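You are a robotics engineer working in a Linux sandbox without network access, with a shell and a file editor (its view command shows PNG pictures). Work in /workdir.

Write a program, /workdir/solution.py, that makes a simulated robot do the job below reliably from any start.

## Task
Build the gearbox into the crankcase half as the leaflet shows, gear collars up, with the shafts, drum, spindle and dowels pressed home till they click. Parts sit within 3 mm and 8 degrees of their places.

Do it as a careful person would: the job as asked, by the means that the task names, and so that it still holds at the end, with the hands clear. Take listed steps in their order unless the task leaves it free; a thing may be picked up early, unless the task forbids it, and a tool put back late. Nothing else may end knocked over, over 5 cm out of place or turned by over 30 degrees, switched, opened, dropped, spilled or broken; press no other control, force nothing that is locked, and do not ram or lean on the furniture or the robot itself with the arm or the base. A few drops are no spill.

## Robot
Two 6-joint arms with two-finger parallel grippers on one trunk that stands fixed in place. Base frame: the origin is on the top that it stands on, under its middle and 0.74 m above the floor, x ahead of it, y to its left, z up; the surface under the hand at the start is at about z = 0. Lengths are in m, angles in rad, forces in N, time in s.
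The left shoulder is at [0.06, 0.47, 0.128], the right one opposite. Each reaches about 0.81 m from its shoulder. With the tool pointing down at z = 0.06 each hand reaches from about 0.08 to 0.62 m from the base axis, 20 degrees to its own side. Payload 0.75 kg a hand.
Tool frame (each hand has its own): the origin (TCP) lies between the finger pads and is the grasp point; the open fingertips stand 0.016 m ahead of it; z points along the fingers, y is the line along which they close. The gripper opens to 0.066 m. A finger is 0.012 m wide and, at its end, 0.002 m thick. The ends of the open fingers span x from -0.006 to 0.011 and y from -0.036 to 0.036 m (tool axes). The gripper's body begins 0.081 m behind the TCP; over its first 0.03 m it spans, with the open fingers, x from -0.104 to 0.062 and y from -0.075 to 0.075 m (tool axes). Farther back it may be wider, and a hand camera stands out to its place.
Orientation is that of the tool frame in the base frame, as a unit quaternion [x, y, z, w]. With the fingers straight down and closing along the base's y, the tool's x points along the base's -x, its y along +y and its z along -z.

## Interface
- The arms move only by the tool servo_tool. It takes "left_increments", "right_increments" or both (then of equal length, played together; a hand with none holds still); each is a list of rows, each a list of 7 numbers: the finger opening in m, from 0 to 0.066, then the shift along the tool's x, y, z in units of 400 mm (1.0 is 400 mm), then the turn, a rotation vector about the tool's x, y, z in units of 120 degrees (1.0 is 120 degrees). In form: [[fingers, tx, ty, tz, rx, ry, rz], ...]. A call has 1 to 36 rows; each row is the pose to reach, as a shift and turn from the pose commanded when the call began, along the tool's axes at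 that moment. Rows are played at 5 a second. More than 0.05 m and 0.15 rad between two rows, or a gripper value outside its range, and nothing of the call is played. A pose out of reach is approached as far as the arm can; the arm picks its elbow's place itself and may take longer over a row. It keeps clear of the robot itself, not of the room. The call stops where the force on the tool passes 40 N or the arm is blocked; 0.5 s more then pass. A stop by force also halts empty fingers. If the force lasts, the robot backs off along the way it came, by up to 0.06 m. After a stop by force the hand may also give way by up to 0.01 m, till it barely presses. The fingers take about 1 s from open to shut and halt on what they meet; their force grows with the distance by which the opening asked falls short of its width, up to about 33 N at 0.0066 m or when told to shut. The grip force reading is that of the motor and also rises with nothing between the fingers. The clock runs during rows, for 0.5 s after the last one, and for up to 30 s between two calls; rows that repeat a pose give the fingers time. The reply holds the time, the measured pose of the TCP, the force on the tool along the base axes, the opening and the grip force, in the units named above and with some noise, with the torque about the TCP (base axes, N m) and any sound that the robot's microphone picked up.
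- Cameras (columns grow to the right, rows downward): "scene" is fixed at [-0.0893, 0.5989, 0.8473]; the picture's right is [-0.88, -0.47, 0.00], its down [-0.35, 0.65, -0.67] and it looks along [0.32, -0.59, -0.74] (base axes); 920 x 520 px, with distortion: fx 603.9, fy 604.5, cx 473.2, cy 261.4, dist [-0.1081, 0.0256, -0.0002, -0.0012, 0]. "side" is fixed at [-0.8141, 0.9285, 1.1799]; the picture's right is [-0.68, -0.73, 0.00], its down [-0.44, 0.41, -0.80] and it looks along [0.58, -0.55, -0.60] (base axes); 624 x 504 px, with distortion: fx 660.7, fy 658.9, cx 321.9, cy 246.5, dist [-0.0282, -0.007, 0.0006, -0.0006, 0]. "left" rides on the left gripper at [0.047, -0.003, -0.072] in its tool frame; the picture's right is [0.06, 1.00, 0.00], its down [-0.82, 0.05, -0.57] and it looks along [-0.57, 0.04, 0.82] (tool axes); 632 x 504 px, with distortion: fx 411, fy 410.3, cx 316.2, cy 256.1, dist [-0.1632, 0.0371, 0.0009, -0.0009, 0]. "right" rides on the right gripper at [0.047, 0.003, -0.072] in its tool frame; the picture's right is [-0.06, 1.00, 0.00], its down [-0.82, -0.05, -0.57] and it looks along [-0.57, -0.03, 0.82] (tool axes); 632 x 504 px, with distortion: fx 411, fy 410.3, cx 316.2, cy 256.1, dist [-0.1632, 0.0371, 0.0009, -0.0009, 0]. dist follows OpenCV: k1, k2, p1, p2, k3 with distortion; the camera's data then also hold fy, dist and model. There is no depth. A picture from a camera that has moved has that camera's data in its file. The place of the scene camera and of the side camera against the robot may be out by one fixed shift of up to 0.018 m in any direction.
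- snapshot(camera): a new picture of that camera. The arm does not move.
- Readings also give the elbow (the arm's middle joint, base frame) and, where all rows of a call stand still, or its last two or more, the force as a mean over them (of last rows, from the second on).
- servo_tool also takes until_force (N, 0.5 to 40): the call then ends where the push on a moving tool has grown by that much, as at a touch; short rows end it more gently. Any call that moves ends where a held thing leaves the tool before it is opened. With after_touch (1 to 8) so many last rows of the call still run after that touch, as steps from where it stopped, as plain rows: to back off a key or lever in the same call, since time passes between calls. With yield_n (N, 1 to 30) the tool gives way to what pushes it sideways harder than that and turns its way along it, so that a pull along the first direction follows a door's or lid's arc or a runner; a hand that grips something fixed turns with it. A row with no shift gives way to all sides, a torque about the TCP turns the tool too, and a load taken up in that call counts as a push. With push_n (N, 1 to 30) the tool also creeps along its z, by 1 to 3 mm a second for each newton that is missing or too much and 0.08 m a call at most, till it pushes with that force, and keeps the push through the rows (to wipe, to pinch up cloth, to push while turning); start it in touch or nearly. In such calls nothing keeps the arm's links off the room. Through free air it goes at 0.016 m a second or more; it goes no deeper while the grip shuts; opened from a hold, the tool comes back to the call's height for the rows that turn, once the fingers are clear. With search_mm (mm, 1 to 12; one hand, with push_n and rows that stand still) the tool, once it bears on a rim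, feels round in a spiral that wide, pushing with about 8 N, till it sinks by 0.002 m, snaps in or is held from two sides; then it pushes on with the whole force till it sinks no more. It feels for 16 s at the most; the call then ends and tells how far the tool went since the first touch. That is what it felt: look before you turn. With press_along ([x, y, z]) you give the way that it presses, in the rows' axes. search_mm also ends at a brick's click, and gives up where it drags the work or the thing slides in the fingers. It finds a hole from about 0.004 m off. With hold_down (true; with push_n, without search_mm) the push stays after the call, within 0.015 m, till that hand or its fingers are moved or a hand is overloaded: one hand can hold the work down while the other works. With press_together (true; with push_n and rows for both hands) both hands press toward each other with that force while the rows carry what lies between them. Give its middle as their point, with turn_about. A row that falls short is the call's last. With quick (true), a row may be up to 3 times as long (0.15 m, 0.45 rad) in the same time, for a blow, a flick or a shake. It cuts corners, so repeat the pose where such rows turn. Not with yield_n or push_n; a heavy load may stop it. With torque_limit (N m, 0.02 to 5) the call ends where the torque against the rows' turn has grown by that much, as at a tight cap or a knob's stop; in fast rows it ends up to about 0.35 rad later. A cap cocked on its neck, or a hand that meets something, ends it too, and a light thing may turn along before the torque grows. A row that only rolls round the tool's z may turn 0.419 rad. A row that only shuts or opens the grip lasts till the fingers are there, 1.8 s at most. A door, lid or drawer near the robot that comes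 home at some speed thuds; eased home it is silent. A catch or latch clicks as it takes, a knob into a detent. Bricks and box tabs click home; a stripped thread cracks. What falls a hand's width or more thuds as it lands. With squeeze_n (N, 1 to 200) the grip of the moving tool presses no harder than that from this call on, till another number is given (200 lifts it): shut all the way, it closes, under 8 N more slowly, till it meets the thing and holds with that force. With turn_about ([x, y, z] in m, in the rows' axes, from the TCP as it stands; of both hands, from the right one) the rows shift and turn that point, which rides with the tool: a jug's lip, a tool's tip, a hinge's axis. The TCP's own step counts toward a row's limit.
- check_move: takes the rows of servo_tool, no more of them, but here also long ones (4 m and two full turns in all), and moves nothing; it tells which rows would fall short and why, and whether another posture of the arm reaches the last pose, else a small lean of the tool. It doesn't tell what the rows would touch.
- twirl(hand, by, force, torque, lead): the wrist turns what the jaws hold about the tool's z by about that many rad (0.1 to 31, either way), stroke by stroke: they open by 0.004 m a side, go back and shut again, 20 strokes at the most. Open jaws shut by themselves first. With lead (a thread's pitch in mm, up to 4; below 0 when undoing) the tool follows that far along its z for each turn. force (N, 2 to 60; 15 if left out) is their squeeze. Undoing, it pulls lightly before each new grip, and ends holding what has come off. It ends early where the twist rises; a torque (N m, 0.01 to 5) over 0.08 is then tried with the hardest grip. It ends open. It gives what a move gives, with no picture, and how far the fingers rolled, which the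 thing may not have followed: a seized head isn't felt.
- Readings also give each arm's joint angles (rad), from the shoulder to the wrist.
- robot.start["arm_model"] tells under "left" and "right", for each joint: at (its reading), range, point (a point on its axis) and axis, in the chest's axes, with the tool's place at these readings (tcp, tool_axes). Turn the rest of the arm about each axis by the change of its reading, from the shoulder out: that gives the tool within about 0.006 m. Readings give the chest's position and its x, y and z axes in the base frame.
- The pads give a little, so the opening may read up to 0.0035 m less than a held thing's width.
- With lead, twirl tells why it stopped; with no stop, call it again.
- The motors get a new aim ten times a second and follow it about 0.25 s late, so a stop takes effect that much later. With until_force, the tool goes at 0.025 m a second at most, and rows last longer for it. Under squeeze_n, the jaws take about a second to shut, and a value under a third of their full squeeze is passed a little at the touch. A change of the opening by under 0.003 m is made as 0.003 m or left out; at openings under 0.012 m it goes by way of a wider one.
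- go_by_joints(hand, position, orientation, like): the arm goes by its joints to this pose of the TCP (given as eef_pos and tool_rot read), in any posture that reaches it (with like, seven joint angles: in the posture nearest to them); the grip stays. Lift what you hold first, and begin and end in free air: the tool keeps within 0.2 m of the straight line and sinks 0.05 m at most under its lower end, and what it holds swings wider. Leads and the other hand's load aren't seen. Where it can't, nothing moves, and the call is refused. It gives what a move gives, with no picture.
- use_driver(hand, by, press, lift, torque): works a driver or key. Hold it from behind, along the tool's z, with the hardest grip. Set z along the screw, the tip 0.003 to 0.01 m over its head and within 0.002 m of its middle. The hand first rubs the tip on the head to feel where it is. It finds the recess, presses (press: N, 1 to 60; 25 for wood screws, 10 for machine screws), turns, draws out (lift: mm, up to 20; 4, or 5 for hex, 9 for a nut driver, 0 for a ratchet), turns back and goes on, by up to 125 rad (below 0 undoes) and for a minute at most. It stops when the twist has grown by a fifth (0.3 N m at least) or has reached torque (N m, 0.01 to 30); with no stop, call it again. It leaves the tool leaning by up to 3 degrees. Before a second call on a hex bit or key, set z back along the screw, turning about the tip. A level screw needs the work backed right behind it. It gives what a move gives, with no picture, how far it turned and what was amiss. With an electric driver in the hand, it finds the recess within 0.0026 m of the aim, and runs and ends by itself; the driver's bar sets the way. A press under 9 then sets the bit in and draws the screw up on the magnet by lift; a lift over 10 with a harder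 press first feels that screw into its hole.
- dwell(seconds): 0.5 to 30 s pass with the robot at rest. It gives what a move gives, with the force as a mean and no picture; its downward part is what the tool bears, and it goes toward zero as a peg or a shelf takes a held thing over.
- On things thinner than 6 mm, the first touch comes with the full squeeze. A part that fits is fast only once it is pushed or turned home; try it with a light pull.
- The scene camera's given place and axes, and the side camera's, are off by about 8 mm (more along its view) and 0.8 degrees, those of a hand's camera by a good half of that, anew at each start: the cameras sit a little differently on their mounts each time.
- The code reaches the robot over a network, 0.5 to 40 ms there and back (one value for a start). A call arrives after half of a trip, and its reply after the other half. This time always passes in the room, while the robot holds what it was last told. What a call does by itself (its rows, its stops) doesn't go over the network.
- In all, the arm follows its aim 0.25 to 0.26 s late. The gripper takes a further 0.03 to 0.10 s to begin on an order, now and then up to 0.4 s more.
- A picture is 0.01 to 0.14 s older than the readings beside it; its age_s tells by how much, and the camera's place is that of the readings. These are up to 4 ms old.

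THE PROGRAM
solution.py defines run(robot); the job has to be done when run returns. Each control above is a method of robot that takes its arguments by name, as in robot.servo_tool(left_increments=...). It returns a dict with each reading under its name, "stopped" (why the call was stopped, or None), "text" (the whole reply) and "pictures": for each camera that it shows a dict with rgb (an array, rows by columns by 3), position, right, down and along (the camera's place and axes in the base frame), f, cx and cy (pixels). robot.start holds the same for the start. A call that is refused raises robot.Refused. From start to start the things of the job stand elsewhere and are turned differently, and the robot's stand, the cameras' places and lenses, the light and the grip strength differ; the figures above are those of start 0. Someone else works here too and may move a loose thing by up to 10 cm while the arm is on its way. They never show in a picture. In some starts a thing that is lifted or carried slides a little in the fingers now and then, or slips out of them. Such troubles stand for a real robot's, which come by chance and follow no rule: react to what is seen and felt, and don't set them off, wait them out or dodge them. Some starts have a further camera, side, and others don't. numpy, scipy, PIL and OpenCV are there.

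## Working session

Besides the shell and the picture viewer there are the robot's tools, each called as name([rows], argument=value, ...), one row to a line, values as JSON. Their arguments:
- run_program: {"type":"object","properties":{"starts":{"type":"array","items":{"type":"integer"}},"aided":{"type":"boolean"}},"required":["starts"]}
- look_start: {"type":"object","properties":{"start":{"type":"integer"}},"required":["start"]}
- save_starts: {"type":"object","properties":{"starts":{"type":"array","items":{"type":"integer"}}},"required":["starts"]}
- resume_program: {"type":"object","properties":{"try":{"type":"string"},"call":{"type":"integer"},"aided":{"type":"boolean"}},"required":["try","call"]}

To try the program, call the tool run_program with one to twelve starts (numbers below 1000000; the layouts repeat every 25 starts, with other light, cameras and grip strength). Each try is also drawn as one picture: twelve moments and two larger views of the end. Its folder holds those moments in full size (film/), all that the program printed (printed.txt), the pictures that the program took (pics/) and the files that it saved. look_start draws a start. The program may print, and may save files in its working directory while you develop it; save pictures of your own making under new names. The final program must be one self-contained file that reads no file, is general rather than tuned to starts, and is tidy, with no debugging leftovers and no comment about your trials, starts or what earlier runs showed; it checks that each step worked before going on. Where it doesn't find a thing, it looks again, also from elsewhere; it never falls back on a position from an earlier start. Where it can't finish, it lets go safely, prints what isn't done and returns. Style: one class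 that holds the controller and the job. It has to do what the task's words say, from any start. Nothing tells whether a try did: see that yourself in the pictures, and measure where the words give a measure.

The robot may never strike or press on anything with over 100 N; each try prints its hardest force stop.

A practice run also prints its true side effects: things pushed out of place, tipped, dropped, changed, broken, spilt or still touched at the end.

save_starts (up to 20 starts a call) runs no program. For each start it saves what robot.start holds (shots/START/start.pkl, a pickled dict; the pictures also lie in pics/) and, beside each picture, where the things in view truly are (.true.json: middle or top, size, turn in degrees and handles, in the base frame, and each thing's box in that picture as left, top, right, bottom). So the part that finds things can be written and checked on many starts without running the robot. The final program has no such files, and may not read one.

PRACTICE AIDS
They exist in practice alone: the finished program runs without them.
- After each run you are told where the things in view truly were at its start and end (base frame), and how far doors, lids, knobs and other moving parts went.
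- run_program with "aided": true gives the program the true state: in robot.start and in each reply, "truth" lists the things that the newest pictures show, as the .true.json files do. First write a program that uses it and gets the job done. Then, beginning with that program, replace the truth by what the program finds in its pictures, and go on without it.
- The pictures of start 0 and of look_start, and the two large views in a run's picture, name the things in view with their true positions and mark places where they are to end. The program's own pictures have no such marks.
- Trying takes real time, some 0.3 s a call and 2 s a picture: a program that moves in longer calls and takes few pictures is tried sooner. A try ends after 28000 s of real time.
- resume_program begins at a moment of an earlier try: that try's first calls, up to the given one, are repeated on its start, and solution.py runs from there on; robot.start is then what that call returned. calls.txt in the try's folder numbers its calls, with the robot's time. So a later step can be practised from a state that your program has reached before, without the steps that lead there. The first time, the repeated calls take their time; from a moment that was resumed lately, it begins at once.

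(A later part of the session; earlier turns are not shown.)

```bash
cd /workdir && sed -n 800,1200p gearbox.py
```

```text
                      focal=np.array([picture["f"], picture["fy"]]), distortion=np.asarray(picture["dist"], float),
                      centre=np.array([picture["cx"], picture["cy"]]) - 0.5)

    def look(self, hand):
        return self.view_of(hand, self.robot.snapshot(camera=hand)["pictures"][hand])

    # ------------------------------------------------------------ moving

    def command(self, hand):
        """The joint angles that the motors aim at."""
        joints = self.joints(hand)
        return joints - sag_and_play(hand, joints)[0] + self.lead[hand]

    def send(self, hand, poses, way, hold=1, touching=False):
        """Sends poses for the motors to aim at; `way` is the direction in which each joint is to end its move."""
        start, aims = self.joints(hand), [arm_chain(hand, self.command(hand))[0]]
        for pose in poses:
            step = twist_of(inverse(aims[-1]) @ pose)
            count = int(max(np.linalg.norm(step[:3]) / 46, np.linalg.norm(step[3:]) / 0.14)) + 1
            aims += [aims[-1] @ motion(share * step) for share in np.arange(1, count + 1) / count]
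        for first in range(0, len(aims) - 1, 33):
            twists = [twist_of(inverse(aims[first]) @ aim) for aim in aims[first + 1:first + 34]]
            rows = [[self.opening[hand] / 1000, *(twist[:3] / 400).tolist(), *(twist[3:] / (120 * DEG)).tolist()] for twist in twists]
            self.reading = self.robot.servo_tool(**{hand + "_increments": rows + rows[-1:] * hold})
            if self.reading["stopped"]:
                break
        end = self.joints(hand)
        sag, play = sag_and_play(hand, end)
        lead = (arm_joints(hand, aims[-1]) - end + sag + np.pi) % (2 * np.pi) - np.pi
        if self.reading["stopped"]:
            lead = np.zeros(6)
        elif not touching:
            lead = np.where((abs(end - start) > 2e-3) & (way != 0), way * play, np.clip(lead, -play, play))
        self.lead[hand] = lead
        if self.held and self.width(self.held.hand) < max(self.held.width - 5.5, 1.5):
            raise InterruptedError(f"the {self.held.name} has slipped")
        return self.reading["stopped"]

    def play(self, hand, path, push=0.0, **options):
        """Sends a joint path, leading each joint by its sag, its friction and the push asked for."""
        last, way, poses = self.joints(hand), np.zeros(6), []
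        for joints in path:
            moving = abs(joints - last) > 5e-4
            way, last = np.where(moving, np.sign(joints - last), way), np.where(moving, joints, last)
            sag, play = sag_and_play(hand, joints)
            poses.append(arm_chain(hand, joints - sag + way * play + push)[0])
        return self.send(hand, poses, way, **options)

    def slide(self, hand, point, place, speed=2.5, **options):
        """Brings a point of the tool straight to a place nearby by shifts alone, which the arm follows best."""
        joints, lead, way, poses = self.joints(hand), self.lead[hand], np.zeros(6), []
        aim, start = arm_chain(hand, self.command(hand))[0], carry(self.tool(hand), point)
        for target in np.linspace(start, place, min(int(np.linalg.norm(place - start) / speed) + 2, 30))[1:]:
            sag, play = sag_and_play(hand, joints)
            for _ in range(25):
                lead = (arm_joints(hand, aim) + sag - joints + np.pi) % (2 * np.pi) - np.pi
                step = lead - np.clip(lead, -play, play)
                miss = target - carry(self.true_tool(hand, joints + step), point)
                if np.linalg.norm(miss) < 0.1:
                    break
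                aim = shift(*0.8 * miss) @ aim
            joints, way = joints + step, np.sign(step)
            poses.append(aim)
        return self.send(hand, poses, way, **options)

    def lower(self, hand, point, bottom):
        """Lowers a point of the tool gently toward a height, until it is held up; gives the height reached.

        The aim only moves straight down, which keeps each joint on its side of its play and the tool on its line.
        """
        aim = height = carry(self.tool(hand), point)[2]
        while aim > bottom + 0.1 and height - aim < 3.8:
            depth = min(aim - bottom, 6.5 - max(height - aim, 0))
            below = self.joints_for(hand, shift(z=-depth) @ self.tool(hand))
            step = (arm_chain(hand, below)[0] - arm_chain(hand, self.joints(hand))[0])[:3, 3]
            start = arm_chain(hand, self.command(hand))[0]
            stopped = self.send(hand, [shift(*share * step) @ start for share in (1 / 3, 2 / 3, 1)], np.zeros(6), touching=True)
            aim, height = aim - depth, carry(self.tool(hand), point)[2]
            if stopped:
                break
        return height

    def strain(self, hand, point, force):
        """How far the motors must lead for the arm to exert a force at a point."""
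        _, points, axes = arm_chain(hand, self.joints(hand) + self.offsets[hand])
        return np.cross(axes, point - points) @ force / 1000 / JOINT_STIFFNESS

    def follow(self, hand, corners, speed=30.0, **options):
        """Moves through the joint angles given, easing in and out; gives the reason for a stop."""
        corners = np.array([self.joints(hand), *corners])
        dense = np.concatenate([np.linspace(a, b, 6, endpoint=False) for a, b in zip(corners, corners[1:])] + [corners[-1:]])
        poses = [arm_chain(hand, joints)[0] for joints in dense]
        twists = np.array([twist_of(inverse(a) @ b) for a, b in zip(poses, poses[1:])])
        cost = np.maximum(np.linalg.norm(twists[:, :3], axis=1) / speed, np.linalg.norm(twists[:, 3:], axis=1) / 0.11)
        progress = np.r_[0, np.cumsum(cost + 1e-9)]
        count = int(np.ceil(progress[-1] + 2 * min(progress[-1], 1.0)))
        pace = np.minimum(np.minimum(np.arange(1, count + 1), np.arange(count, 0, -1)), 3)
        marks = np.cumsum(pace) / pace.sum() * progress[-1]
        path = np.array([np.interp(marks, progress, angles) for angles in dense.T]).T
        for piece in np.array_split(path, -(-count // 31)):
            stopped = self.play(hand, piece, **options)
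            if stopped:
                return stopped
        return None

    def straight(self, hand, pose, start=None):
        """Joint angles along the straight line to a pose."""
        start = self.tool(hand) if start is None else start
        twist = twist_of(inverse(start) @ pose)
        count = int(max(np.linalg.norm(twist[:3]) / 20, np.linalg.norm(twist[3:]) / 0.15)) + 1
        return [self.joints_for(hand, start @ motion(twist * (k + 1) / count)) for k in range(count)]

    def close_in(self, hand, point, place, tolerance=0.55, leeway=2.5):
        """Comes down on a place in ever shorter steps, until the point of the tool stands over it."""
        for _ in range(8):
            miss = carry(self.tool(hand), point) - place
            if np.hypot(miss[0], miss[1]) < tolerance and abs(miss[2]) < leeway:
                break
            stopped = self.slide(hand, point, place + Z * max(0.0, 0.5 * miss[2] - 0.5), 5)
            if stopped:
                return stopped
        return None

    def line_up(self, hand, point, place):
        """Comes down steadily until a point of the tool stands a few millimetres straight above a place."""
        for _ in range(9):
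            miss = carry(self.tool(hand), point) - place
            if miss[2] < 1.8 or miss[2] < 7 and np.hypot(miss[0], miss[1]) < 0.45:
                break
            self.slide(hand, point, place + Z * min(miss[2] - 1.2, 0.5 * miss[2] + 2.5), 5)

    def set_fingers(self, hand, opening):
        rows = 2 + int(abs(opening - self.width(hand)) / 13)
        self.opening[hand] = opening
        self.reading = self.robot.servo_tool(**{hand + "_increments": [[opening / 1000, 0, 0, 0, 0, 0, 0]] * rows})

    # ------------------------------------------------------------ calibration

    def viewpoint(self, hand, target, distance, attitude, above=0.25):
        """The tool pose from which the target shows `above` the picture's middle, clear of the fingers."""
        camera = attitude @ self.mount[hand]
        line = unit(camera[:3, 2] - above * camera[:3, 1])
        return shift(*(np.asarray(target) - distance * line - camera[:3, 3])) @ attitude

    def sight_case(self, view):
        rough = find_seals(view)
        fitted = None if rough is None else fit_case(view, rough)
        if fitted is not None:
            covariance = fitted[1] + np.diag([0.1, 0.1, 0.1, 4e-4, 4e-4, 4e-4]) ** 2
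            self.sightings.append(Record(hand=view.hand, joints=view.joints, seen=inverse(view.camera) @ fitted[0],
                                         weight=np.linalg.cholesky(np.linalg.inv(covariance)).T))
        return fitted is not None

    def calibrate(self):
        """Looks at the case from several sides with each hand, then solves for the arms' errors."""
        target, views = np.array([350.0, -55.0, 40.0]), []
        for hand in ("right", "left"):
            self.park(OTHER[hand])
            for roll, lean, distance in ((0, 15, 270), (-50, 15, 230), (-100, 25, 220), (0, 35, 250),
                                         (50, 15, 230), (100, 25, 220), (170, 25, 230), (0, 5, 200)):
                bearing = np.arctan2(*(target - SHOULDER[hand])[1::-1])
                attitude = turn(Z * bearing) @ turn(-Y * lean * DEG) @ pointing_down(roll * DEG)
                pose = within_reach(hand, self.viewpoint(hand, target, distance, attitude))
                self.follow(hand, [self.joints_for(hand, pose)])
                views.append(self.look(hand))
                if self.sight_case(views[-1]) and len(self.sightings) == 1:
                    target = carry(views[-1].camera @ self.sightings[0].seen, [10, -10, 40])
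        self.solve_calibration()
        for view in views:
            view.tool = self.true_tool(view.hand, view.joints)
            view.camera = view.tool @ self.mount[view.hand]
        return views

    def solve_calibration(self):
        """Finds the joint offsets, the camera mounts and the case's pose that explain all sightings."""
        spread = np.r_[np.full(6, 0.03), np.full(3, 4.0), np.full(3, 0.005)]
        spread = np.r_[spread, spread, 100.0, 100.0, 0.3, 0.3]

        def unpack(values):
            values = values * spread
            arms = {hand: (values[k:k + 6], CAMERA_MOUNT[hand] @ motion(values[k + 6:k + 12]))
                    for hand, k in zip(SIDE, (0, 12))}
            return arms, shift(350 + values[24], values[25], values[26]) @ turn(Z * values[27])

        def misfit(values):
            arms, case = unpack(values)
            errors = [s.weight @ twist_of(inverse(self.true_tool(s.hand, s.joints, arms[s.hand][0])
                                                  @ arms[s.hand][1] @ s.seen) @ case) for s in self.sightings]
            return np.concatenate([*errors, values])

        fit = least_squares(misfit, least_squares(misfit, np.zeros(28), max_nfev=6).x, loss="soft_l1", f_scale=2, max_nfev=15)
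        arms, self.case = unpack(fit.x)
        for hand, (offsets, mount) in arms.items():
            self.offsets[hand], self.mount[hand] = offsets, mount
        return fit

    # ------------------------------------------------------------ planning

    def gaps(self, points, leave_out=None):
        """The distance from the points to the table and to each thing near them."""
        gaps = [points[:, 2].min()]
        low, high = points.min(0), points.max(0)
        for thing in (*self.fixtures, *self.racks.values(), *self.clutter, *self.parts):
            if thing is leave_out or thing is self.held or thing.pose is None:
                continue
            solids = np.asarray(thing.solids)
            centres = carry(thing.pose, np.c_[solids[:, :2], solids[:, 6:].mean(1)])
            extents = np.linalg.norm(np.c_[solids[:, 3:5] + solids[:, 5:6], (solids[:, 7] - solids[:, 6]) / 2], axis=1)
            near = np.linalg.norm(np.clip(centres, low, high) - centres, axis=1) < extents + 20
            if near.any():
                close = (abs(points - centres[near].mean(0)) < np.ptp(centres[near], axis=0) + extents[near].max() + 20).all(1)
                if close.any():
                    gaps.append(distances(solids[near], carry(inverse(thing.pose), points[close])).min())
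        return np.array(gaps)

    def stance_cost(self, hand, pose, opening, rise, part=None):
        """How awkward it is to bring the hand straight down to a pose from `rise` above; inf if it can't."""
        joints, raised = self.joints_for(hand, pose), self.joints_for(hand, shift(z=rise) @ pose)
        margin = min(joint_margin(joints), joint_margin(raised))
        if margin < 0.04 or abs(joints - raised).max() > 1.0:
            return np.inf
        points = carry(pose, hand_skin(opening))
        floor = points[-len(HAND_BODY):, 2].min()
        if floor < 2 or points[:, 2].min() < 0.5:
            return np.inf
        gaps = np.r_[floor, self.gaps(points, part)[1:]]
        if gaps.min() < 0.4:
            return np.inf
        stretch, lean = 0.6 / (joints[2] - 0.2), np.arccos(min(1.0, -pose[2, 2]))
        return ((4 / gaps) ** 1.5).sum() + 0.15 / margin + stretch ** 3 + 1.5 * lean ** 2 + 0.1 * joints[3] ** 2

    def picks(self, part, pose):
        """The holds on a part at a pose that the arms can reach."""
        shape, origin, axis, rolls = part.model, pose[:3, 3], pose[:3, 2], (0,)
        headings, leans = np.arange(0, 360, 10) * DEG, np.arange(-50, 51, 10) * DEG
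        if abs(axis[2]) < 0.7:
            lengthwise, leans = np.arctan2(axis[1], axis[0]) + np.array([0, np.pi]), np.arange(-70, 71, 5) * DEG
            spans = {"drum": [(52, -5, 9, 30, lengthwise), (40, -4, 9, 30, lengthwise), (40, 7.5, 15, 56, lengthwise + np.pi / 2)],
                     "dowel": [(21, -3.7, 3.7, 10, lengthwise), (12, -3.7, 3.7, 24, lengthwise + np.pi / 2)],
                     "strainer": [(27, -1.5, 2.5, 36, lengthwise)], "shaft": [(shape.height - 22, -5, 5, 15, lengthwise)]}
            rolls = (0, -12, 12, -24, 24) if shape.kind == "drum" else rolls
        else:
            square = np.arctan2(pose[1, 0], pose[0, 0]) + np.array([0, np.pi])
            leans = leans[leans > 15 * DEG] if shape.kind == "shaft" else leans
            spans = {"gear": [(5, -3.5, 5, 2 * shape.radius, headings)], "fork": [(11, -5.5, 5, 16, headings)],
                     "washer": [(1, -3.5 if origin[2] > 12 else -0.4, 3.5, 26, headings)], "shaft": [(shape.height - 44, -9, 9, 15, headings)],
                     "drum": [(58, -8, 8, 30, headings)], "dowel": [(20, -5, 4, 10, headings)],
                     "strainer": [(29, -5, 5, 5, square), (29, -5, 5, 36, square + np.pi / 2)]}
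        picks = []
        for along, low, high, width, headings in spans[shape.kind]:
            x, y, z = origin + along * axis
            for heading, lean in product(headings, leans):
                grip = inverse(pose) @ pinch_pose(x, y, max(z + low, 0.6), z + high, pointing_down(heading, lean))
                picks += [Record(hand=hand, pose=rolled, grip=grip, width=width, opening=min(66, width + 12))
                          for rolled in (pose @ turn(Z * roll * DEG) for roll in rolls) for hand in SIDE
                          if joint_margin(self.joints_for(hand, rolled @ grip)) > 0.04]
        return picks

    def pick_cost(self, part, pick):
        tool = pick.pose @ pick.grip
        return self.stance_cost(pick.hand, tool, pick.opening, 40, part) + 20 * tool[2, 1] ** 2

    def best_release(self, part, pick, goal):
        """The cheapest pose in which to let go of a part that is held like this, after its cost."""
        best = np.inf, None
        sight = unit((pick.grip @ self.mount[pick.hand])[:3, 3])
        blindness = 0.0 if goal.entry is None else 25 * max(0.0, 0.6 - sight[2])
        for drop in goal.drops:
            for spin in np.arange(goal.spins) * 2 * np.pi / goal.spins:
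                pose = shift(z=drop) @ goal.pose @ turn(Z * spin)
                tool = pose @ pick.grip
                key = pick.hand, *np.round(tool[:3].ravel() * np.tile([20, 20, 20, 0.5], 3)).astype(int)
                if key not in goal.known:
                    goal.known[key] = self.stance_cost(pick.hand, tool, min(66, pick.width + 7), goal.above - pose[2, 3], part)
                best = min(best, (goal.known[key] + 0.5 * (drop - goal.drops[0]), pose), key=lambda option: option[0])
            if best[0] < 6:
                break
        return best[0] + blindness, best[1]

    def plan(self, part, poses, goal):
        """The cheapest way to take a part at one of these poses and bring it straight down to its goal."""
        best = Record(cost=np.inf)
        for pick in (pick for pose in poses for pick in self.picks(part, pose)):
            key = pick.hand, *np.round(pick.grip[:3].ravel(), 2)
            if key not in goal.known:
                goal.known[key] = self.best_release(part, pick, goal)[0]
            pick.cost, pick.goal = goal.known[key], goal
            if pick.cost < best.cost:
                pick.cost += self.pick_cost(part, pick)
                best = min(best, pick, key=lambda option: option.cost)
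        return best

    def free_places(self, near):
        """Places on the bench with room round them that both hands reach, the nearest first."""
        things = [*self.fixtures, *self.racks.values(), *(part for part in self.parts if part.pose is not None and part.pose is not near)]
        room = cv2.distanceTransform(np.uint8(WORK_AREA & ~footprint(things + self.clutter)), cv2.DIST_L2, 3)[::20, ::20] * CELL
        places = GRID[::20, ::20]
        cost = np.linalg.norm(places - near[:3, 3], axis=-1) / 4 + np.linalg.norm(places - [220, 0, 0], axis=-1) / 2 - 2 * np.minimum(room, 90)
        return places[room > 45][np.argsort(cost[room > 45])]

    def plan_relay(self, part, goal):
        """The cheapest way to lay a part down elsewhere so that it can be taken to its goal from there."""
        picks = sorted(((self.pick_cost(part, pick), pick) for pick in self.picks(part, part.pose)), key=lambda option: option[0])
        best, rest = Record(cost=np.inf), levelled(part.model, part.pose)
        for place in self.free_places(part.pose)[:30:2]:
            for angle in np.arange(0, 360, 20) * DEG:
                stop = Record(pose=shift(*place) @ turn(Z * angle) @ rest, drops=(0.5,), spins=1, entry=None, above=50, known={})
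                cost, pick = min(((cost + self.best_release(part, pick, stop)[0], pick) for cost, pick in picks[:10]),
                                 key=lambda option: option[0], default=(np.inf, None))
                if cost < best.cost - 3:
                    cost += self.plan(part, self.either_end(part, stop.pose), goal).cost
                if cost < best.cost - 3:
                    best = Record(**vars(pick), cost=cost, goal=stop)
            if best.cost < 14:
                break
        return best

    def plan_turn_over(self, part, goal):
        """The cheapest way to draw a dowel that is in head first, and lay it so that it can go in the other way round."""
        shape, best = part.model, Record(cost=np.inf)
        hole, swap = Record(**{**vars(goal), "drops": (1,), "known": {}}), end_for_end(shape, np.eye(4))
        for place in self.free_places(part.pose)[:30:2]:
            for angle in np.arange(0, 360, 30) * DEG:
                rest = shift(*place) @ turn(Z * angle) @ resting_poses(shape)[0]
                out = self.plan(part, [rest @ swap], hole)
                cost = out.cost + (self.plan(part, [rest], goal).cost if out.cost < best.cost else 0)
                if cost < best.cost:
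                    pose = shift(z=-1) @ self.best_release(part, out, hole)[1] @ swap
                    best = Record(**{**vars(out), "cost": cost, "pose": pose, "grip": swap @ shift(z=1) @ out.grip,
                                     "goal": Record(pose=rest, entry=None)})
            if best.cost < 22:
                break
        return best

    def either_end(self, part, pose):
        """The poses that a part may have, given that a dowel's two ends look alike."""
        if part.model.kind == "dowel" and not part.ends_known:
            return [pose, end_for_end(part.model, pose)]
        return [pose]

    def plan_stage(self, part, stage):
        goal = Record(pose=self.case @ shift(*stage.place, stage.seat) @ turn(Z * stage.yaw), drops=stage.drops,
                      spins={"fork": 1, "strainer": 2}.get(part.model.kind, 36), entry=stage.entry,
                      above=max(stage.entry + 8, 112), known={})
        if part.pose[2, 2] < -0.7:
            return self.plan_turn_over(part, goal)
        direct = self.plan(part, self.either_end(part, part.pose), goal)
        if direct.cost > 15 and part.pose[2, 3] < 30 and (part.pose[2, 2] < 0.7 or part.model.kind in ("gear", "fork")):
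            relay = self.plan_relay(part, goal)
            if relay.cost + 8 < direct.cost:
                return relay
        return direct

    def route(self, hand, goal):
        """Joint angles up from where the hand is, across at the lowest safe height, and down to the goal."""
        start, points = self.tool(hand), hand_skin(self.width(hand))[::2]
        if self.held is not None and self.held.hand == hand:
            points = np.r_[points, carry(inverse(self.held.grip), self.held.model.skin)]

        def level(pose, height):
            return within_reach(hand, shift(z=height - pose[2, 3]) @ pose)

        routes = []
        for height in np.arange(max(start[2, 3], goal[2, 3]), 345, 20):
            first, last = self.joints_for(hand, level(start, height)), self.joints_for(hand, level(goal, height))
            count = int(abs((last - first) * [40, 25, 20, 8, 12, 8]).max()) + 2
            across = [level(self.true_tool(hand, joints), height) for joints in np.linspace(first, last, count)]
            path = [self.joints_for(hand, pose) for pose in
                    [level(start, z) for z in np.arange(start[2, 3], height, 20)[1:]] + across
                    + [level(goal, z) for z in np.arange(goal[2, 3], height, 20)[::-1]]]
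            if min(map(joint_margin, path)) < 0 or abs(np.diff(path, axis=0)).max() > 1.0:
                continue
            room = min(self.gaps(carry(pose, points)).min() for pose in across)
            routes.append((min(room, 14), -height, path))
            if room >= 14:
                break
        if not routes:
            return [self.joints_for(hand, goal)]
        return max(routes, key=lambda route: route[:2])[2]

    def travel(self, hand, goal):
        return self.follow(hand, self.route(hand, goal))

    def park(self, hand):
        self.travel(hand, shift(280, -400 * SIDE[hand], 250) @ pointing_down(15 * DEG * SIDE[hand]))

    def glide(self, hand, pose, speed=8.0, **options):
        return self.follow(hand, self.straight(hand, pose), speed, **options)

    def make_way(self, hand):
        """Parks the other hand, unless it is parked."""
        if np.linalg.norm(self.tool(OTHER[hand])[:3, 3] - [280, 400 * SIDE[hand], 250]) > 25:
            self.park(OTHER[hand])

    # ------------------------------------------------------------ searching

    def look_down(self, x, y, distance=310):
        """A picture of a place on the table, from as nearly overhead as a hand gets with ease."""
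        options = []
        for hand in SIDE:
            now = self.joints(hand)
```

```bash
cd /workdir && sed -n 1200,1620p gearbox.py
```

```text
            now = self.joints(hand)
            for heading in np.arange(0, 360, 30) * DEG:
                for lean in np.array([-45, -32, -20, -8, 5, 18]) * DEG:
                    pose = self.viewpoint(hand, (x, y, 0), distance, pointing_down(heading, lean))
                    cost = ((lean + 20 * DEG) / 0.2) ** 2 + 0.4 * abs(self.joints_for(hand, pose) - now).sum()
                    options.append((cost + 0.01 * y * SIDE[hand], hand, pose))
        best = np.inf, None, None
        for cost, hand, pose in sorted(options, key=lambda option: option[0]):
            if cost < best[0]:
                best = min(best, (cost + self.stance_cost(hand, pose, 66, 0), hand, pose), key=lambda option: option[0])
        if best[1] is None:
            return None
        _, hand, pose = best
        self.make_way(hand)
        self.opening[hand] = 66
        self.travel(hand, pose)
        return self.look(hand)

    def on_plate(self, points, margin=0.0):
        local = carry(inverse(self.case), points)[..., :2]
        return ((local > PLATE[0] - margin) & (local < PLATE[2] + margin)).all(-1)

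    def in_case(self, shape, pose):
        return distances(CASE[1:], carry(inverse(self.case) @ pose, shape.middle) * [1, 1, 0] + Z * 10) < 2

    def find_surroundings(self, shares):
        """Adds the case, the leaflet behind it and the walls at the bench's end to the fixtures."""
        bench = carry(inverse(self.case), GRID[shares[BENCH] > 0.6])
        back, right = np.percentile(bench[:, 0], 99.9), np.percentile(bench[:, 1], 0.1)
        self.fixtures += [Record(pose=self.case, solids=CASE),
                          Record(pose=self.case, solids=[block((back + 50, -900), (back + 50, 900), 100, 0, 900),
                                                         block((-900, right - 50), (900, right - 50), 100, 0, 900)])]
        ahead = carry(inverse(self.case), GRID)[..., 0] > PLATE[2, 0]
        sheet = carry(inverse(self.case), max(patches(ahead & (shares[BENCH] < 0.2) & shares[BENCH:].any(0), 60), key=len))
        front = sheet[:, 0].min()
        sides = np.sort(sheet[sheet[:, 0] < front + 40, 1])[[0, -1]]
        self.fixtures.append(Record(pose=self.case @ shift(front - 3, sides.mean()) @ turn(Y * 25 * DEG),
                                    solids=[block((0, 0), (250, 0), np.ptp(sides) + 8, 0, 320)]))

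    def find_racks(self, views):
        """Finds the wooden racks that these views show whole, and the parts that stand in them."""
        shares = chart(views, RACK_TOP - 1)
        wood = cv2.morphologyEx(np.uint8((shares[BROWN] > 0.3) & (shares[BENCH] < 0.35)), cv2.MORPH_CLOSE, np.ones((7, 7)))
        for patch in patches(wood, 22):
            centre, angle, length, width = bounding_box(patch)
            for index, rack in enumerate(RACKS):
                if abs(length - rack.length) > 14 or abs(width - rack.width) > 12:
                    continue
                board = [block((-rack.length / 2, 0), (rack.length / 2, 0), rack.width, 0, RACK_TOP)]
                shape = model("rack", BROWN, board, [rectangle(rack.length, rack.width, 0, RACK_TOP)])
                pose, ways = shift(*centre) @ turn(Z * angle), []
                pose, _ = fit_part(best_views(views, centre, length / 2, 3), shape, pose,
                                   freedoms(pose, pose, (2, 2, 0), (0, 0, 1.5)))
                for way in (pose, pose @ turn(Z * np.pi)):
                    fits = [(name, *fit_part(best_views(views, carry(way @ slot, MODELS[name].middle), 35), MODELS[name], way @ slot,
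                                             freedoms(way @ slot, way, (1.5, 1.5, 0), (0, 0, 0)))) for name, slot in rack.slots]
                    ways.append((sum(fit[2] for fit in fits), way, fits))
                _, pose, fits = max(ways, key=lambda way: way[0])
                self.racks[index] = Record(pose=pose, solids=board + rack.ribs)
                for name, pose, found in fits:
                    if found > 0.28:
                        self.note({name: (1 + found, pose)})

    def resting_freedom(self, shape, pose, reach):
        """How a resting part may differ from its pose; across the plate's edge it may also be tilted."""
        points = carry(pose, shape.skin)
        propped = self.on_plate(points, 2).any() and not self.on_plate(points, -12).all()
        return freedoms(pose, shift(*carry(pose, shape.middle)), (reach, reach, 3 * propped), (5 * propped, 5 * propped, 5))

    def identify(self, views, spot, names):
        """What may lie near a spot: for the likeliest of the parts named, a score and a pose."""
        views = best_views(views, spot, 36, 3)
        colours = tints_at(views[0], spot + GRID[:16, :16] - GRID[8, 8])
        floor, guesses, readings = shift(*spot[:2], PLATE_TOP * self.on_plate(spot, 10)), [], {}
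        for name in names:
            shape = MODELS[name]
            if np.mean(colours == shape.colour) > 0.08:
                guesses.append((*max((match_silhouette(views[0], shape, floor @ pose, 20) for pose in resting_poses(shape)),
                                     key=lambda match: match[0]), name))
        for fit, pose, name in sorted(guesses, key=lambda guess: -guess[0])[:3]:
            shape = MODELS[name]
            if fit > 0.33:
                open_views = [view for view in views if match_silhouette(view, shape, pose, 8)[0] > 0.75 * fit] or views
                pose, found = fit_part(open_views, shape, pose, self.resting_freedom(shape, pose, 1.5))
                fit = np.mean([match_silhouette(view, shape, pose, 1)[0] for view in open_views])
                score = fit + found + (0.7 * teeth_fit(open_views, shape, pose) - 0.55 if shape.kind == "gear" else 0)
                if score > 0.85 and found > 0.25 and not self.in_case(shape, pose):
                    readings[name] = score, drum_by_grooves(open_views, pose) if shape.kind == "drum" else pose
        return readings

    def note(self, readings):
        """Keeps what may lie at a place, unless something surer is noted there."""
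        name, (score, pose) = max(readings.items(), key=lambda item: item[1][0])
        find = Record(readings=readings, score=score, centre=carry(pose, MODELS[name].middle), reach=min(np.ptp(MODELS[name].skin, axis=0)[:2].max(), 30))
        rivals = [other for other in self.finds if np.linalg.norm(other.centre - find.centre) < (other.reach + find.reach) / 2.3]
        if all(other.score < score for other in rivals):
            self.finds = [other for other in self.finds if not any(other is rival for rival in rivals)] + [find]
        return find

    def remember(self, part, pose):
        """Notes where a part is known to be."""
        self.finds = [find for find in self.finds if find is not part.find]
        part.find, part.built = self.note({part.name: (3.0, pose)}), False
        self.share_out()

    def share_out(self):
        """Gives each part that isn't built in the find that suits it best, or none."""
        parts = [part for part in self.parts if not part.built and part is not self.held]
        scores = np.array([[find.readings.get(part.name, (0,))[0] + 0.001 * (find is part.find) for find in self.finds]
                           + [0.01] * len(parts) for part in parts])
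        for part, column in zip(parts, linear_sum_assignment(scores, maximize=True)[1] if parts else ()):
            part.find = self.finds[column] if column < len(self.finds) else None
            part.pose = part.find.readings[part.name][1] if part.find else None
        known = [*self.fixtures, *self.racks.values(), *(part for part in self.parts if part.pose is not None)]
        strange = cv2.blur(np.float32(self.filled & ~widened(footprint(known), 22)), (8, 8))[::8, ::8] > 0.4
        self.clutter = [Record(pose=np.eye(4), solids=[disc(11, 0, 40, x, y) for x, y, _ in GRID[::8, ::8][strange]])] * bool(strange.any())

    def take_stock(self, views, shares):
        """Notes the racks and the loose parts that these views show; gives the spots where something lies."""
        clear = ~widened(~shares[BENCH:].any(0), 14)
        bare = shares[BENCH] + shares[RED] * self.on_plate(GRID, 3)
        self.filled, self.unchecked = self.filled & (bare < 0.5), self.unchecked & ~clear
        self.finds = [find for find in self.finds if find.centre[2] > 28 or bare[cells_near(find.centre, 12)].mean() < 0.9]
        self.find_racks(views)
        self.share_out()
        fixed = widened(footprint([*self.fixtures[:1], Record(pose=self.case, solids=CASE[1:]), *self.fixtures[2:], *self.racks.values()]), 5)
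        density = cv2.GaussianBlur(np.float32((1 - bare) * (shares[BENCH:].any(0) & ~fixed)), (0, 0), 3)
        peaks = (density == cv2.dilate(density, np.ones((11, 11)))) & (density > 0.27) & clear & WORK_AREA
        names = {part.name for part in self.parts if not part.built and (part.pose is None or part.pose[2, 2] < 0.7 or part.pose[2, 3] < 3)}
        spots = []
        for spot in GRID[peaks][np.argsort(-density[peaks])]:
            if all(np.linalg.norm(spot - other) > 16 for other in spots):
                spots.append(spot)
                readings = self.identify(views, spot, sorted(names))
                if readings:
                    self.note(readings)
        self.share_out()
        return spots

    def survey(self, views):
        """Maps the bench from the views given and from a round of views from above."""
        self.fixtures.append(Record(pose=np.eye(4), solids=[block((100, 0), (700, 0), 900, 0, 115)]))
        self.fixtures.append(Record(pose=self.case @ shift(170, 0) @ turn(Y * 25 * DEG), solids=[block((0, 0), (250, 0), 500, 0, 320)]))
        views = views + [view for view in (self.look_down(*place) for place in SURVEY) if view]
        del self.fixtures[1:]
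        self.map_bench(views)

    def map_bench(self, views):
        shares = chart(views, 3.5 + PLATE_TOP * self.on_plate(GRID))
        self.find_surroundings(shares)
        self.filled, self.unchecked = shares[BENCH:].any(0) & (shares[BENCH] < 0.35) & WORK_AREA, WORK_AREA
        for spot in self.take_stock(views, shares):
            if all(np.linalg.norm((find.centre - spot)[:2]) > 30 for find in self.finds):
                self.unchecked = self.unchecked | cells_near(spot, 25)

    def search(self, missing, near):
        """Looks over the unchecked places, those near a point first, and then anew over the whole bench."""
        for distance in (250, 290, 220):
            while missing():
                self.unchecked = self.unchecked & ~footprint(self.fixtures[:1] + self.fixtures[2:])
                interest = cv2.GaussianBlur(np.float32(self.unchecked), (0, 0), 14)
                interest *= self.unchecked / (1 + (np.linalg.norm(GRID - near, axis=-1) / 200) ** 2)
                if interest.max() < 0.004:
                    break
                place = GRID[np.unravel_index(interest.argmax(), interest.shape)]
                self.unchecked = self.unchecked & ~cells_near(place, 35)
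                view = self.look_down(*place[:2], distance)
                if view:
                    self.take_stock([view], chart([view], 3.5 + PLATE_TOP * self.on_plate(GRID)))
            if not missing():
                return True
            self.unchecked = WORK_AREA
        return False

    # ------------------------------------------------------------ handling

    def forget(self, part):
        """Gives up a part's place, so that it is looked for around there."""
        self.finds = [find for find in self.finds if find is not part.find]
        self.last_seen = carry(part.pose, part.model.middle) * [1, 1, 0]
        part.built = part.ends_known = False
        self.unchecked = self.unchecked | (cells_near(self.last_seen, 130) & WORK_AREA)
        self.share_out()

    def refit_resting(self, view, part, reach):
        """Measures anew where a part rests; gives how far off that was, or inf if it isn't there."""
        shape, before = part.model, part.pose
        freedom = np.r_[self.resting_freedom(shape, before, reach), freedoms(before, np.eye(4), (0, 0, 1.0), (0, 0, 0))]
        pose, found = fit_part([view], shape, before, freedom)
        if found < 0.25:
            return np.inf
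        part.pose = pose
        part.find.readings = {part.name: (2.0, pose)}
        return np.linalg.norm(carry(pose, shape.middle) - carry(before, shape.middle))

    def refit_held(self, view, part):
        """Measures anew how a part sits in the fingers, and looks farther afield if it has slid."""
        pose, pads, fits = view.tool @ inverse(part.grip), view.tool @ shift(z=10), []
        for slack in (1, 4):
            fits.append(fit_part([view], part.model, pose, freedoms(pose, pads, (1.2 * slack, 0.4, 1.2 * slack), (0.5, 3 * slack, 0.5))))
            if fits[0][1] > 0.8 * part.clarity:
                break
        pose, part.clarity = max(fits[0], (fits[-1][0], 0.85 * fits[-1][1]), key=lambda fit: fit[1])
        if part.clarity > 0.22:
            part.grip = inverse(pose) @ view.tool
        return part.clarity > 0.22

    def drift(self, view, place):
        """How far a place in the case lies, by this picture, from where the calibration has it."""
        assembly = Record(body=[solid for solid in CASE if solid[5] > 0 and solid[7] != 54], profiles=list(CASE_RINGS))
        for part in self.parts:
            if part.built:
                x, y, z = carry(inverse(self.case), part.pose[:3, 3])
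                assembly.body += [disc(radius, bottom + z, top + z, x, y) for *_, radius, bottom, top in part.solids if radius]
                assembly.profiles += [(line + (x, y), top + z, top + z) for line, bottom, top in part.model.profiles if bottom == top]
        hidden = finger_mask(view).astype(np.uint8)
        for points in self.held.model.corners if self.held else ():
            hull = project(view, carry(view.tool @ inverse(self.held.grip), points * [1.15, 1.15, 1]))
            cv2.fillConvexPoly(hidden, cv2.convexHull(hull.astype(np.int32)), 1)
        view = Record(**{**vars(view), "edges": np.where(hidden, 0, edge_field(view)), "hidden": hidden > 0})
        pose, found = fit_part([view], assembly, self.case, freedoms(self.case, shift(*place), (1.0, 1.0, 0.6), (0.12, 0.12, 0.15)))
        return (carry(pose @ inverse(self.case), place) - place) * (found > 0.25)

    def pick(self, part, plan):
        """Takes a part and lifts it clear; tells whether it is in the fingers."""
        hand, pads, part.pose = plan.hand, Z * 10, plan.pose
        self.make_way(hand)
        self.opening[hand] = max(plan.opening, 50)
        self.travel(hand, shift(z=42) @ part.pose @ plan.grip)
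        moved = self.refit_resting(self.look(hand), part, 3.5)
        if moved < np.inf:
            self.glide(hand, shift(z=17) @ part.pose @ plan.grip)
            moved = self.refit_resting(self.look(hand), part, 1.5)
        self.opening[hand] = plan.opening
        if moved < 4 and not self.close_in(hand, pads, carry(part.pose @ plan.grip, pads), 0.7, 1.2):
            self.set_fingers(hand, 0)
        if not -4 < self.width(hand) - plan.width < 2:
            self.set_fingers(hand, plan.opening)
            self.glide(hand, shift(z=40) @ self.tool(hand))
            if moved == np.inf or not self.in_case(part.model, part.pose):
                self.forget(part)
            return False
        part.hand, part.grip, part.width, part.clarity = hand, inverse(part.pose) @ self.tool(hand), self.width(hand), 0.5
        self.held, self.finds = part, [find for find in self.finds if find is not part.find]
        self.glide(hand, shift(z=25) @ self.tool(hand), 6)
        self.refit_held(self.look(hand), part)
        return True

    def let_go(self, part, pose):
        """Opens the fingers on a part that is to end at this pose, and draws them off it."""
        hand = part.hand
        self.set_fingers(hand, min(66, part.width + 8))
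        part.pose, self.held = pose, None
        self.glide(hand, shift(z=22) @ self.tool(hand))

    def rise(self, hand, height):
        """Raises the fingertips to a height, if they are below it."""
        lowest = carry(self.tool(hand), hand_skin(self.width(hand)))[:, 2].min()
        if lowest < height - 2:
            self.glide(hand, within_reach(hand, shift(z=height - lowest) @ self.tool(hand)), 16)

    def lay_down(self, part, pose):
        """Sets the held part down where it rests at this pose."""
        hand, middle = part.hand, part.model.middle
        self.travel(hand, shift(z=25) @ pose @ part.grip)
        self.refit_held(self.look(hand), part)
        self.glide(hand, shift(z=14) @ pose @ part.grip, 5)
        point, place = carry(inverse(part.grip), middle), carry(pose, middle)
        self.line_up(hand, point, place + Z * max(0.0, RACK_TOP - pose[2, 3]) * (part.model.kind == "shaft"))
        self.lower(hand, point, place[2] - 0.5)
        self.let_go(part, pose)
        self.rise(hand, pose[2, 3] + part.model.height + 30)
        self.remember(part, pose)

    def insert(self, part, goal):
        """Brings the held part over its place and feels it in; gives the pose that it is to end in, or None."""
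        hand, (_, release) = part.hand, self.best_release(part, part, goal)
        if release is None:
            return None
        mouth, misses = shift(z=goal.entry - release[2, 3]) @ release, []
        self.travel(hand, shift(z=35) @ mouth @ part.grip)
        self.refit_held(self.look(hand), part)
        for _ in range(14):
            self.glide(hand, shift(z=15) @ mouth @ part.grip, 5)
            view = self.look(hand)
            self.refit_held(view, part)
            foot, place = inverse(part.grip)[:3, 3], mouth[:3, 3] + self.drift(view, mouth[:3, 3])
            self.line_up(hand, foot, place + likeliest_offset(misses, unit(place - view.camera[:3, 3])))
            start = carry(self.tool(hand), foot)
            depth = place[2] - self.lower(hand, foot, place[2] + release[2, 3] - goal.entry - 1)
            if depth > min(LEAST_DEPTH[part.model.kind], goal.entry - release[2, 3] - 2):
                part.drop = goal.entry - depth - goal.pose[2, 3]
                return shift(z=goal.pose[2, 3] - release[2, 3]) @ release
            misses.append((start + carry(self.tool(hand), foot)) / 2 - place)
            self.glide(hand, shift(z=depth + 22) @ self.tool(hand), 6)
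        return None

    def bear_down(self, hand, point):
        """Presses down with a point of the tool, harder and harder, until there is a click; tells whether there was."""
        start, clicked = self.tool(hand), False
        for force in (7, 14, 20, 25, 30):
            travel = carry(self.tool(hand), point) - carry(start, point)
            if (clicked or self.reading["stopped"] or self.reading[hand + "_wrist_force"][2] > 31
                    or np.hypot(travel[0], travel[1]) > 4 or travel[2] < -10):
                break
            rest = self.joints_for(hand, shift(z=travel[2]) @ start)
            self.play(hand, [rest] * 2, hold=2, touching=True, push=self.strain(hand, carry(start, point), -Z * force))
            clicked = "heard: snap" in self.reading["text"]
        self.play(hand, [self.joints(hand)], touching=True)
        return clicked

    def press_home(self, part):
        """Presses on a part's top with the shut fingertips until it clicks; tells whether it did."""
        top, tip = carry(part.pose, Z * (part.model.height + 2)), np.array([2.5, 0, 16])
        stances = [(hand, shift(*top) @ pointing_down(heading * DEG, lean * DEG) @ shift(*-tip))
                   for lean in (0, 8, -8, 15, -15, 25) for heading in range(0, 360, 15) for hand in SIDE]
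        hand, stance = min(stances, key=lambda option: self.stance_cost(*option, 0, 30, part) + 2 * (option[0] != part.hand))
        self.make_way(hand)
        self.opening[hand] = 0
        for _ in range(2):
            self.travel(hand, shift(z=20) @ stance)
            aim = top + self.drift(self.look(hand), top)
            self.line_up(hand, tip, aim + Z * 3)
            self.lower(hand, tip, aim[2] - 2)
            clicked = self.bear_down(hand, tip)
            bore = carry(self.tool(hand), tip) - aim
            self.rise(hand, top[2] + 30)
            if clicked or np.hypot(bore[0], bore[1]) < 2.5 and abs(bore[2]) < 3:
                break
        self.rise(hand, 145)
        return clicked

    def find_on_post(self, view, part):
        """Where a picture shows a part, at its place or hung up above it; None if it doesn't."""
        seat, fits = shift(*self.drift(view, part.pose[:3, 3])) @ part.pose, []
        for height in np.arange(0, part.drop + 5, 3):
            pose = shift(z=height) @ seat
            fits.append(fit_part([view], part.model, pose, freedoms(pose, pose, (0.3, 0.3, 0.8), (0.5 + height / 3,) * 2 + (3,))))
            if fits[0][1] > 0.4:
                break
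        pose, found = max(fits[0], *((pose, found - 0.08) for pose, found in fits), key=lambda fit: fit[1])
        return part.pose @ inverse(seat) @ pose if found > 0.22 else None

    # ------------------------------------------------------------ the job

    def deliver(self, part, goal):
        """Brings the held part to its goal in the case; tells whether it is home."""
        hand, origin, pressed = part.hand, part.pose, part.model.kind in PRESSED
        seat = self.insert(part, goal)
        if seat is None:
            self.lay_down(part, origin)
            return False
        clicked = part.model.kind in ("shaft", "drum") and part.drop < 4 and self.bear_down(hand, inverse(part.grip)[:3, 3])
        self.let_go(part, seat)
        seen = seat if clicked else self.find_on_post(self.look(hand), part)
        self.rise(hand, 145)
        if seen is None:
            view = self.look_down(*seat[:2, 3], 260)
            seen = view and self.find_on_post(view, part)
        if pressed and not clicked and seen is not None:
            clicked = self.press_home(part)
        if clicked or not pressed and seen is not None and seen[2, 3] < seat[2, 3] + 2.5:
            part.built = True
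        elif seen is None:
            self.forget(part)
        else:
            part.ends_known = True
            self.remember(part, end_for_end(part.model, seat) if part.model.kind == "dowel" else seen)
        return part.built

    def recover(self):
        """Frees the hand from which a part has slipped, and notes where to look for the part."""
        part, self.held = self.held, None
        hand, tool = part.hand, self.tool(part.hand)
        part.pose = tool @ inverse(part.grip)
        if self.width(hand) > 1.5:
            self.held, part.width = part, 0.0
            drop = shift(*self.free_places(tool)[0]) @ shift(*-part.pose[:3, 3]) @ tool
            self.travel(hand, shift(z=40) @ drop)
            self.lower(hand, Z * 16, 3)
            self.let_go(part, self.tool(hand) @ inverse(part.grip))
        self.rise(hand, 145)
        self.forget(part)

    def build_in(self, stage, part):
        """Does one stage of the leaflet; tells whether it is done."""
        for _ in range(12):
            if not self.search(lambda: part.pose is None, self.last_seen):
                break
            plan = self.plan_stage(part, stage)
            try:
                if plan.cost == np.inf:
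                    self.forget(part)
                elif self.pick(part, plan):
                    if plan.goal.entry is None:
                        self.lay_down(part, plan.goal.pose)
                    elif self.deliver(part, plan.goal):
                        return True
            except InterruptedError:
                self.recover()
        return False

    def run(self):
        try:
            self.survey(self.calibrate())
            self.search(lambda: any(part.pose is None for part in self.parts), self.case[:3, 3] * [1, 1, 0])
            for stage, part in zip(STAGES, self.parts):
                if not self.build_in(stage, part):
                    break
        except self.robot.Refused as refusal:
            print("Stopped:", refusal)
            if self.held:
                self.recover()
        for hand in SIDE:
            self.park(hand)
        missing = [part.name for part in self.parts if not part.built]
        print("Not built in: " + ", ".join(missing) if missing else "The gearbox is built.")


def run(robot):
    GearboxBuilder(robot).run()
```

```bash
cd /workdir && cat exp.py harness.py ed.py fits.py show.py tmp/off.py
```

```text
from gearbox import *
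from harness import *
import gearbox
def hl(T):
    h=np.arctan2(-T[0,1],T[1,1]); return round(h/DEG),round(np.arctan2(T[0,2]*np.cos(h)+T[1,2]*np.sin(h),-T[2,2])/DEG)
FIT=[]; _fit=gearbox.fit_part
def _f(*a,**k):
    r=_fit(*a,**k); FIT.append((a[2],*r)); del FIT[:-3]; return r
gearbox.fit_part=_f
class Exp(GearboxBuilder):
    def log(s,*a): s.robot.log(*a)
    def keep(s,view,tag,part,before,after,extra=''):
        v=Record(**{k:x for k,x in vars(view).items() if k not in('channels','edges','hidden','tints')}); v.tag=tag; v.n=s.robot.n; v.name=part.name; v.expect=before; v.fitted=after
        v.rgb=cv2.imencode('.jpg',v.rgb,[1,97])[1]
        c=carry(after,part.model.middle); d=twist_of(inverse(view.tool)@after@inverse(before)@view.tool); msg=''
        ts=[t for t in s.robot.truth or [] if t['name']==part.name]
        if ts:
            t=min(ts,key=lambda t:np.linalg.norm(1000*np.array(t['centre'])-c)); msg='truth-fit %s tilt %s yaw %.0f'%(1000*np.array(t['centre'])-c,t['tilt'],t['yaw'])
        s.log('  ',tag,'moved',after[:3,3]-before[:3,3],'rot',d[3:]/DEG,'tilt %.1f'%(np.arccos(after[2,2].clip(-1,1))/DEG),'found %.2f'%FIT[-1][2],msg,extra)
        os.makedirs('v',exist_ok=True); pickle.dump(v,open('v/%03d.pkl'%v.n,'wb'))
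    def refit_resting(s,v,p,*a):
        b=p.pose; r=super().refit_resting(v,p,*a); s.keep(v,'rest',p,b,p.pose,'MISSING'*int(r==np.inf)); return r
    def refit_held(s,v,p):
        g=p.grip; r=super().refit_held(v,p); s.keep(v,'held',p,v.tool@inverse(g),v.tool@inverse(p.grip),'w %.1f'%v.width); return r
    def find_on_post(s,v,p):
        r=super().find_on_post(v,p); s.keep(v,'seat',p,*FIT[-1][:2],'drop %.1f -> '%p.drop+('NOT SEEN' if r is None else 'up %.1f'%(r[2,3]-p.pose[2,3]))); return r
    def line_up(s,h,pt,place):
        s.trail=[]; super().line_up(h,pt,place); s.aim=place; s.log('   line_up',len(s.trail),'->',carry(s.tool(h),pt)-place); s.trail=None
    def lower(s,h,pt,bottom):
        n=s.robot.n; r=super().lower(h,pt,bottom); s.log('   lower',s.robot.n-n,'to %.1f'%bottom,'got %.1f'%r,carry(s.tool(h),pt)-s.aim,'F',np.round(s.reading[h+'_wrist_force'])); return r
    def recover(s):
        s.log('SLIPPED',s.held.name,'width',s.width(s.held.hand),'at',s.tool(s.held.hand)[:3,3]); super().recover()
    def forget(s,p):
        s.log('FORGET',p.name); super().forget(p)
    def build_in(s,stage,part):
        k=[p is part for p in s.parts].index(True); checkpoint(s,k); r=super().build_in(stage,part); s.log('STAGE',k,stage.name,'done' if r else 'FAILED'); return r
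    def drift(s,v,p):
        r=super().drift(v,p); s.log('   drift',r,'%.2f'%FIT[-1][2]); return r
    def plan_stage(s,part,stage):
        t=time.time(); p=super().plan_stage(part,stage)
        s.log('plan',part.name,carry(part.pose,part.model.middle),'cost %.1f'%p.cost,*([p.hand,hl(p.pose@p.grip),'to',p.goal.pose[:3,3]] if p.cost<np.inf else []),'%.0fs'%(time.time()-t)); return p
    def look_down(s,x,y,*a):
        v=super().look_down(x,y,*a)
        if a:
            s.log('look_down',x,y,*a,v and v.hand,'missing',[p.name for p in s.parts if p.pose is None])
            if v:
                os.makedirs('v',exist_ok=True); w=Record(**{k:x for k,x in vars(v).items() if k!='channels'},tag='search',n=s.robot.n); w.rgb=cv2.imencode('.jpg',v.rgb,[1,97])[1]; pickle.dump(w,open('v/%03d.pkl'%w.n,'wb'))
        return v
    def map_bench(s,views):
        pickle.dump(([Record(**{k:x for k,x in vars(v).items() if k!='channels'}) for v in views],s.case,s.offsets,s.mount),open('survey.pkl','wb')); super().map_bench(views)
    trail=None
    def close_in(s,h,pt,place,*a,**k):
        s.trail=[]; r=super().close_in(h,pt,place,*a,**k); e=carry(s.tool(h),pt)-place
        s.log('   close_in',len(s.trail),'->',e); s.trail=None; return r
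    def slide(s,h,pt,place,*a,**k):
        if s.trail is not None: s.trail.append(np.hypot(*(carry(s.tool(h),pt)-place)[:2]))
        r=super().slide(h,pt,place,*a,**k)
        if s.trail is None: s.log('   slide to z %.1f'%place[2],'miss',carry(s.tool(h),pt)-place,'F',np.round(s.reading[h+'_wrist_force']))
        return r
    def bear_down(s,h,pt):
        s.pt=pt; return super().bear_down(h,pt)
    def play(s,h,path,**k):
        r=super().play(h,path,**k)
        if 'push' in k: s.log('   push',carry(inverse(s.case)@s.tool(h),s.pt),'F',np.round(s.reading.get(h+'_mean force',s.reading[h+'_wrist_force'])))
        return r
    def set_fingers(s,h,o):
        T=s.tool(h); super().set_fingers(h,o); s.log('   fingers %.0f -> %.1f'%(o,s.width(h)),'tool moved',s.tool(h)[:3,3]-T[:3,3])
def checkpoint(b,k):
    pickle.dump((k,b.robot.n,state(b)),open('ck%02d.pkl'%k,'wb')); b.log('== checkpoint',k)
def boot(robot,cls,ck=None):
    if ck:
        k,n,st=pickle.load(open('/workdir/runs/'+ck,'rb')); b=cls(Proxy(robot,n)); b.__dict__.update(st)
        for p in b.parts: p.model=MODELS[p.name]; p.solids=p.model.solids
        return b,k
    return cls(Proxy(robot)),None

def main(robot,ck=None,stages=None,cls=Exp):
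    b,k=boot(robot,cls,ck)
    try:
        if k is None and stages is None: return b.run()
        if k is None:
            b.survey(b.calibrate()); b.log('case',b.case[:3,3])
            b.search(lambda: any(p.pose is None for p in b.parts),b.case[:3,3]*[1,1,0])
        for k in stages or range(k,len(STAGES)):
            if not b.build_in(STAGES[k],b.parts[k]): print('FAILED',k,STAGES[k].name); break
    except Exception:
        b.log(traceback.format_exc()); print(traceback.format_exc()[-600:])
"""Dev only: logging proxy, checkpoints."""
import pickle, time, os, re, traceback, numpy as np
np.set_printoptions(precision=1, suppress=True, linewidth=170)
class Proxy:
    def __init__(s, robot, n0=0):
        s._r=robot; s.start=robot.start; s.Refused=robot.Refused; s.n=n0; s.f=open('log.txt','w'); s.t0=time.time(); s.truth=robot.start.get('truth'); s.spent={}
    def log(s,*a):
        print('[%d %.0fs]'%(s.n,time.time()-s.t0),*a,file=s.f,flush=True)
    def __getattr__(s,name):
        fn=getattr(s._r,name)
        def call(**kw):
            t=time.time(); r=fn(**kw); s.n+=1; s.spent[name]=s.spent.get(name,0)+time.time()-t
            if r.get('truth') is not None: s.truth=r['truth']
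            if name!='snapshot':
                extra=[l for l in r['text'].split('\n') if not re.match(r'(t:|left_|right_|chest |left joints allow|right joints allow)',l) and l.strip()]
                if extra or r.get('stopped'): s.log('   <%s>'%name,r.get('stopped'),'|',' / '.join(extra)[:300])
            return r
        return call
def state(b): return {k:v for k,v in b.__dict__.items() if k not in('robot','reading')}
"""Dev: small editing helpers."""
class Ed:
    def __init__(s,f='/workdir/gearbox.py'): s.f=f; s.s=open(f).read()
    def rep(s,a,b,n=1):
        assert s.s.count(a)>=1,'missing: '+a
        assert n==0 or s.s.count(a)==1,'ambiguous: '+a
        s.s=s.s.replace(a,b)
    def between(s,a,b,new):
        i=s.s.index(a); j=s.s.index(b,i) if b else len(s.s); s.s=s.s[:i]+new+s.s[j:]
    def save(s): compile(s.s,s.f,'exec'); open(s.f,'w').write(s.s)
"""Dev: overlays of fits. usage: fits.py run n n n"""
import sys
from show import *
ims=[]
ns=sys.argv[2:] or sorted(int(f[-7:-4]) for f in glob.glob(f'/workdir/runs/{sys.argv[1]}*/v/*.pkl'))
for n in ns:
    v=prep(load(sys.argv[1],n)); ims.append(overlay(v,MODELS[v.name],[v.expect,v.fitted],size=400 if len(ns)<7 else 300,text=f'{n} {v.tag} {v.name}'))
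mont(ims,3 if len(ns)<7 else 5,'/workdir/tmp/m.png')
"""Dev: montage of saved views. usage: show.py run n n n..."""
import sys,glob,pickle
from gearbox import *
from mont import mont
def load(run,n):
    v=pickle.load(open(glob.glob(f'/workdir/runs/{run}*/v/{int(n):03d}.pkl')[0],'rb'))
    if v.rgb.ndim<3: v.rgb=cv2.imdecode(v.rgb,1)
    return v
def bright(v): return (255*(v.rgb[...,::-1]/255.)**.75).astype(np.uint8).copy()
def overlay(v,shape,poses,size=320,scale=1.5,text=''):
    pts=[project(v,carry(T,visible_edges(v,shape,T,1.)[0])) for T in poses]
    allp=np.concatenate(pts); c=(allp.min(0)+allp.max(0))/2 if len(allp) else np.array([316,200.])
    if len(allp): scale=min(4,size/(np.ptp(allp,axis=0).max()+30))
    M=np.array([[scale,0,size/2-c[0]*scale],[0,scale,size/2-c[1]*scale]]); im=cv2.warpAffine(bright(v),M,(size,size),flags=cv2.INTER_CUBIC)
    for p,col in zip(pts[::-1],((0,255,0),(0,0,255),(255,0,0))):
        for q in p*scale+M[:,2]: cv2.circle(im,tuple((q*16).round().astype(int)),8,col,-1,cv2.LINE_AA,4)
    cv2.putText(im,text,(3,14),0,.45,(0,255,255),1); return im
def prep(v): v.channels=colour_channels(v.rgb); return v
if __name__=='__main__':
    ims=[]
    for n in sys.argv[2:]:
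        v=load(sys.argv[1],n); im=bright(v); cv2.putText(im,f'{n} {v.tag}',(3,14),0,.5,(0,255,255),1); ims.append(im)
    mont(ims,3,'/workdir/tmp/m.png')
import sys,pickle,glob,time; sys.path.insert(0,'/workdir')
from gearbox import *
import numpy as np; np.set_printoptions(precision=1,suppress=True,linewidth=170)
def hl(T):
    h=np.arctan2(-T[0,1],T[1,1]); return round(h/DEG),round(np.arctan2(T[0,2]*np.cos(h)+T[1,2]*np.sin(h),-T[2,2])/DEG)
def offline(ck):
    k,n,st=pickle.load(open('/workdir/runs/'+ck,'rb')); b=GearboxBuilder.__new__(GearboxBuilder); b.__dict__.update(st)
    for p in b.parts: p.model=MODELS[p.name]; p.solids=p.model.solids
    return b
```

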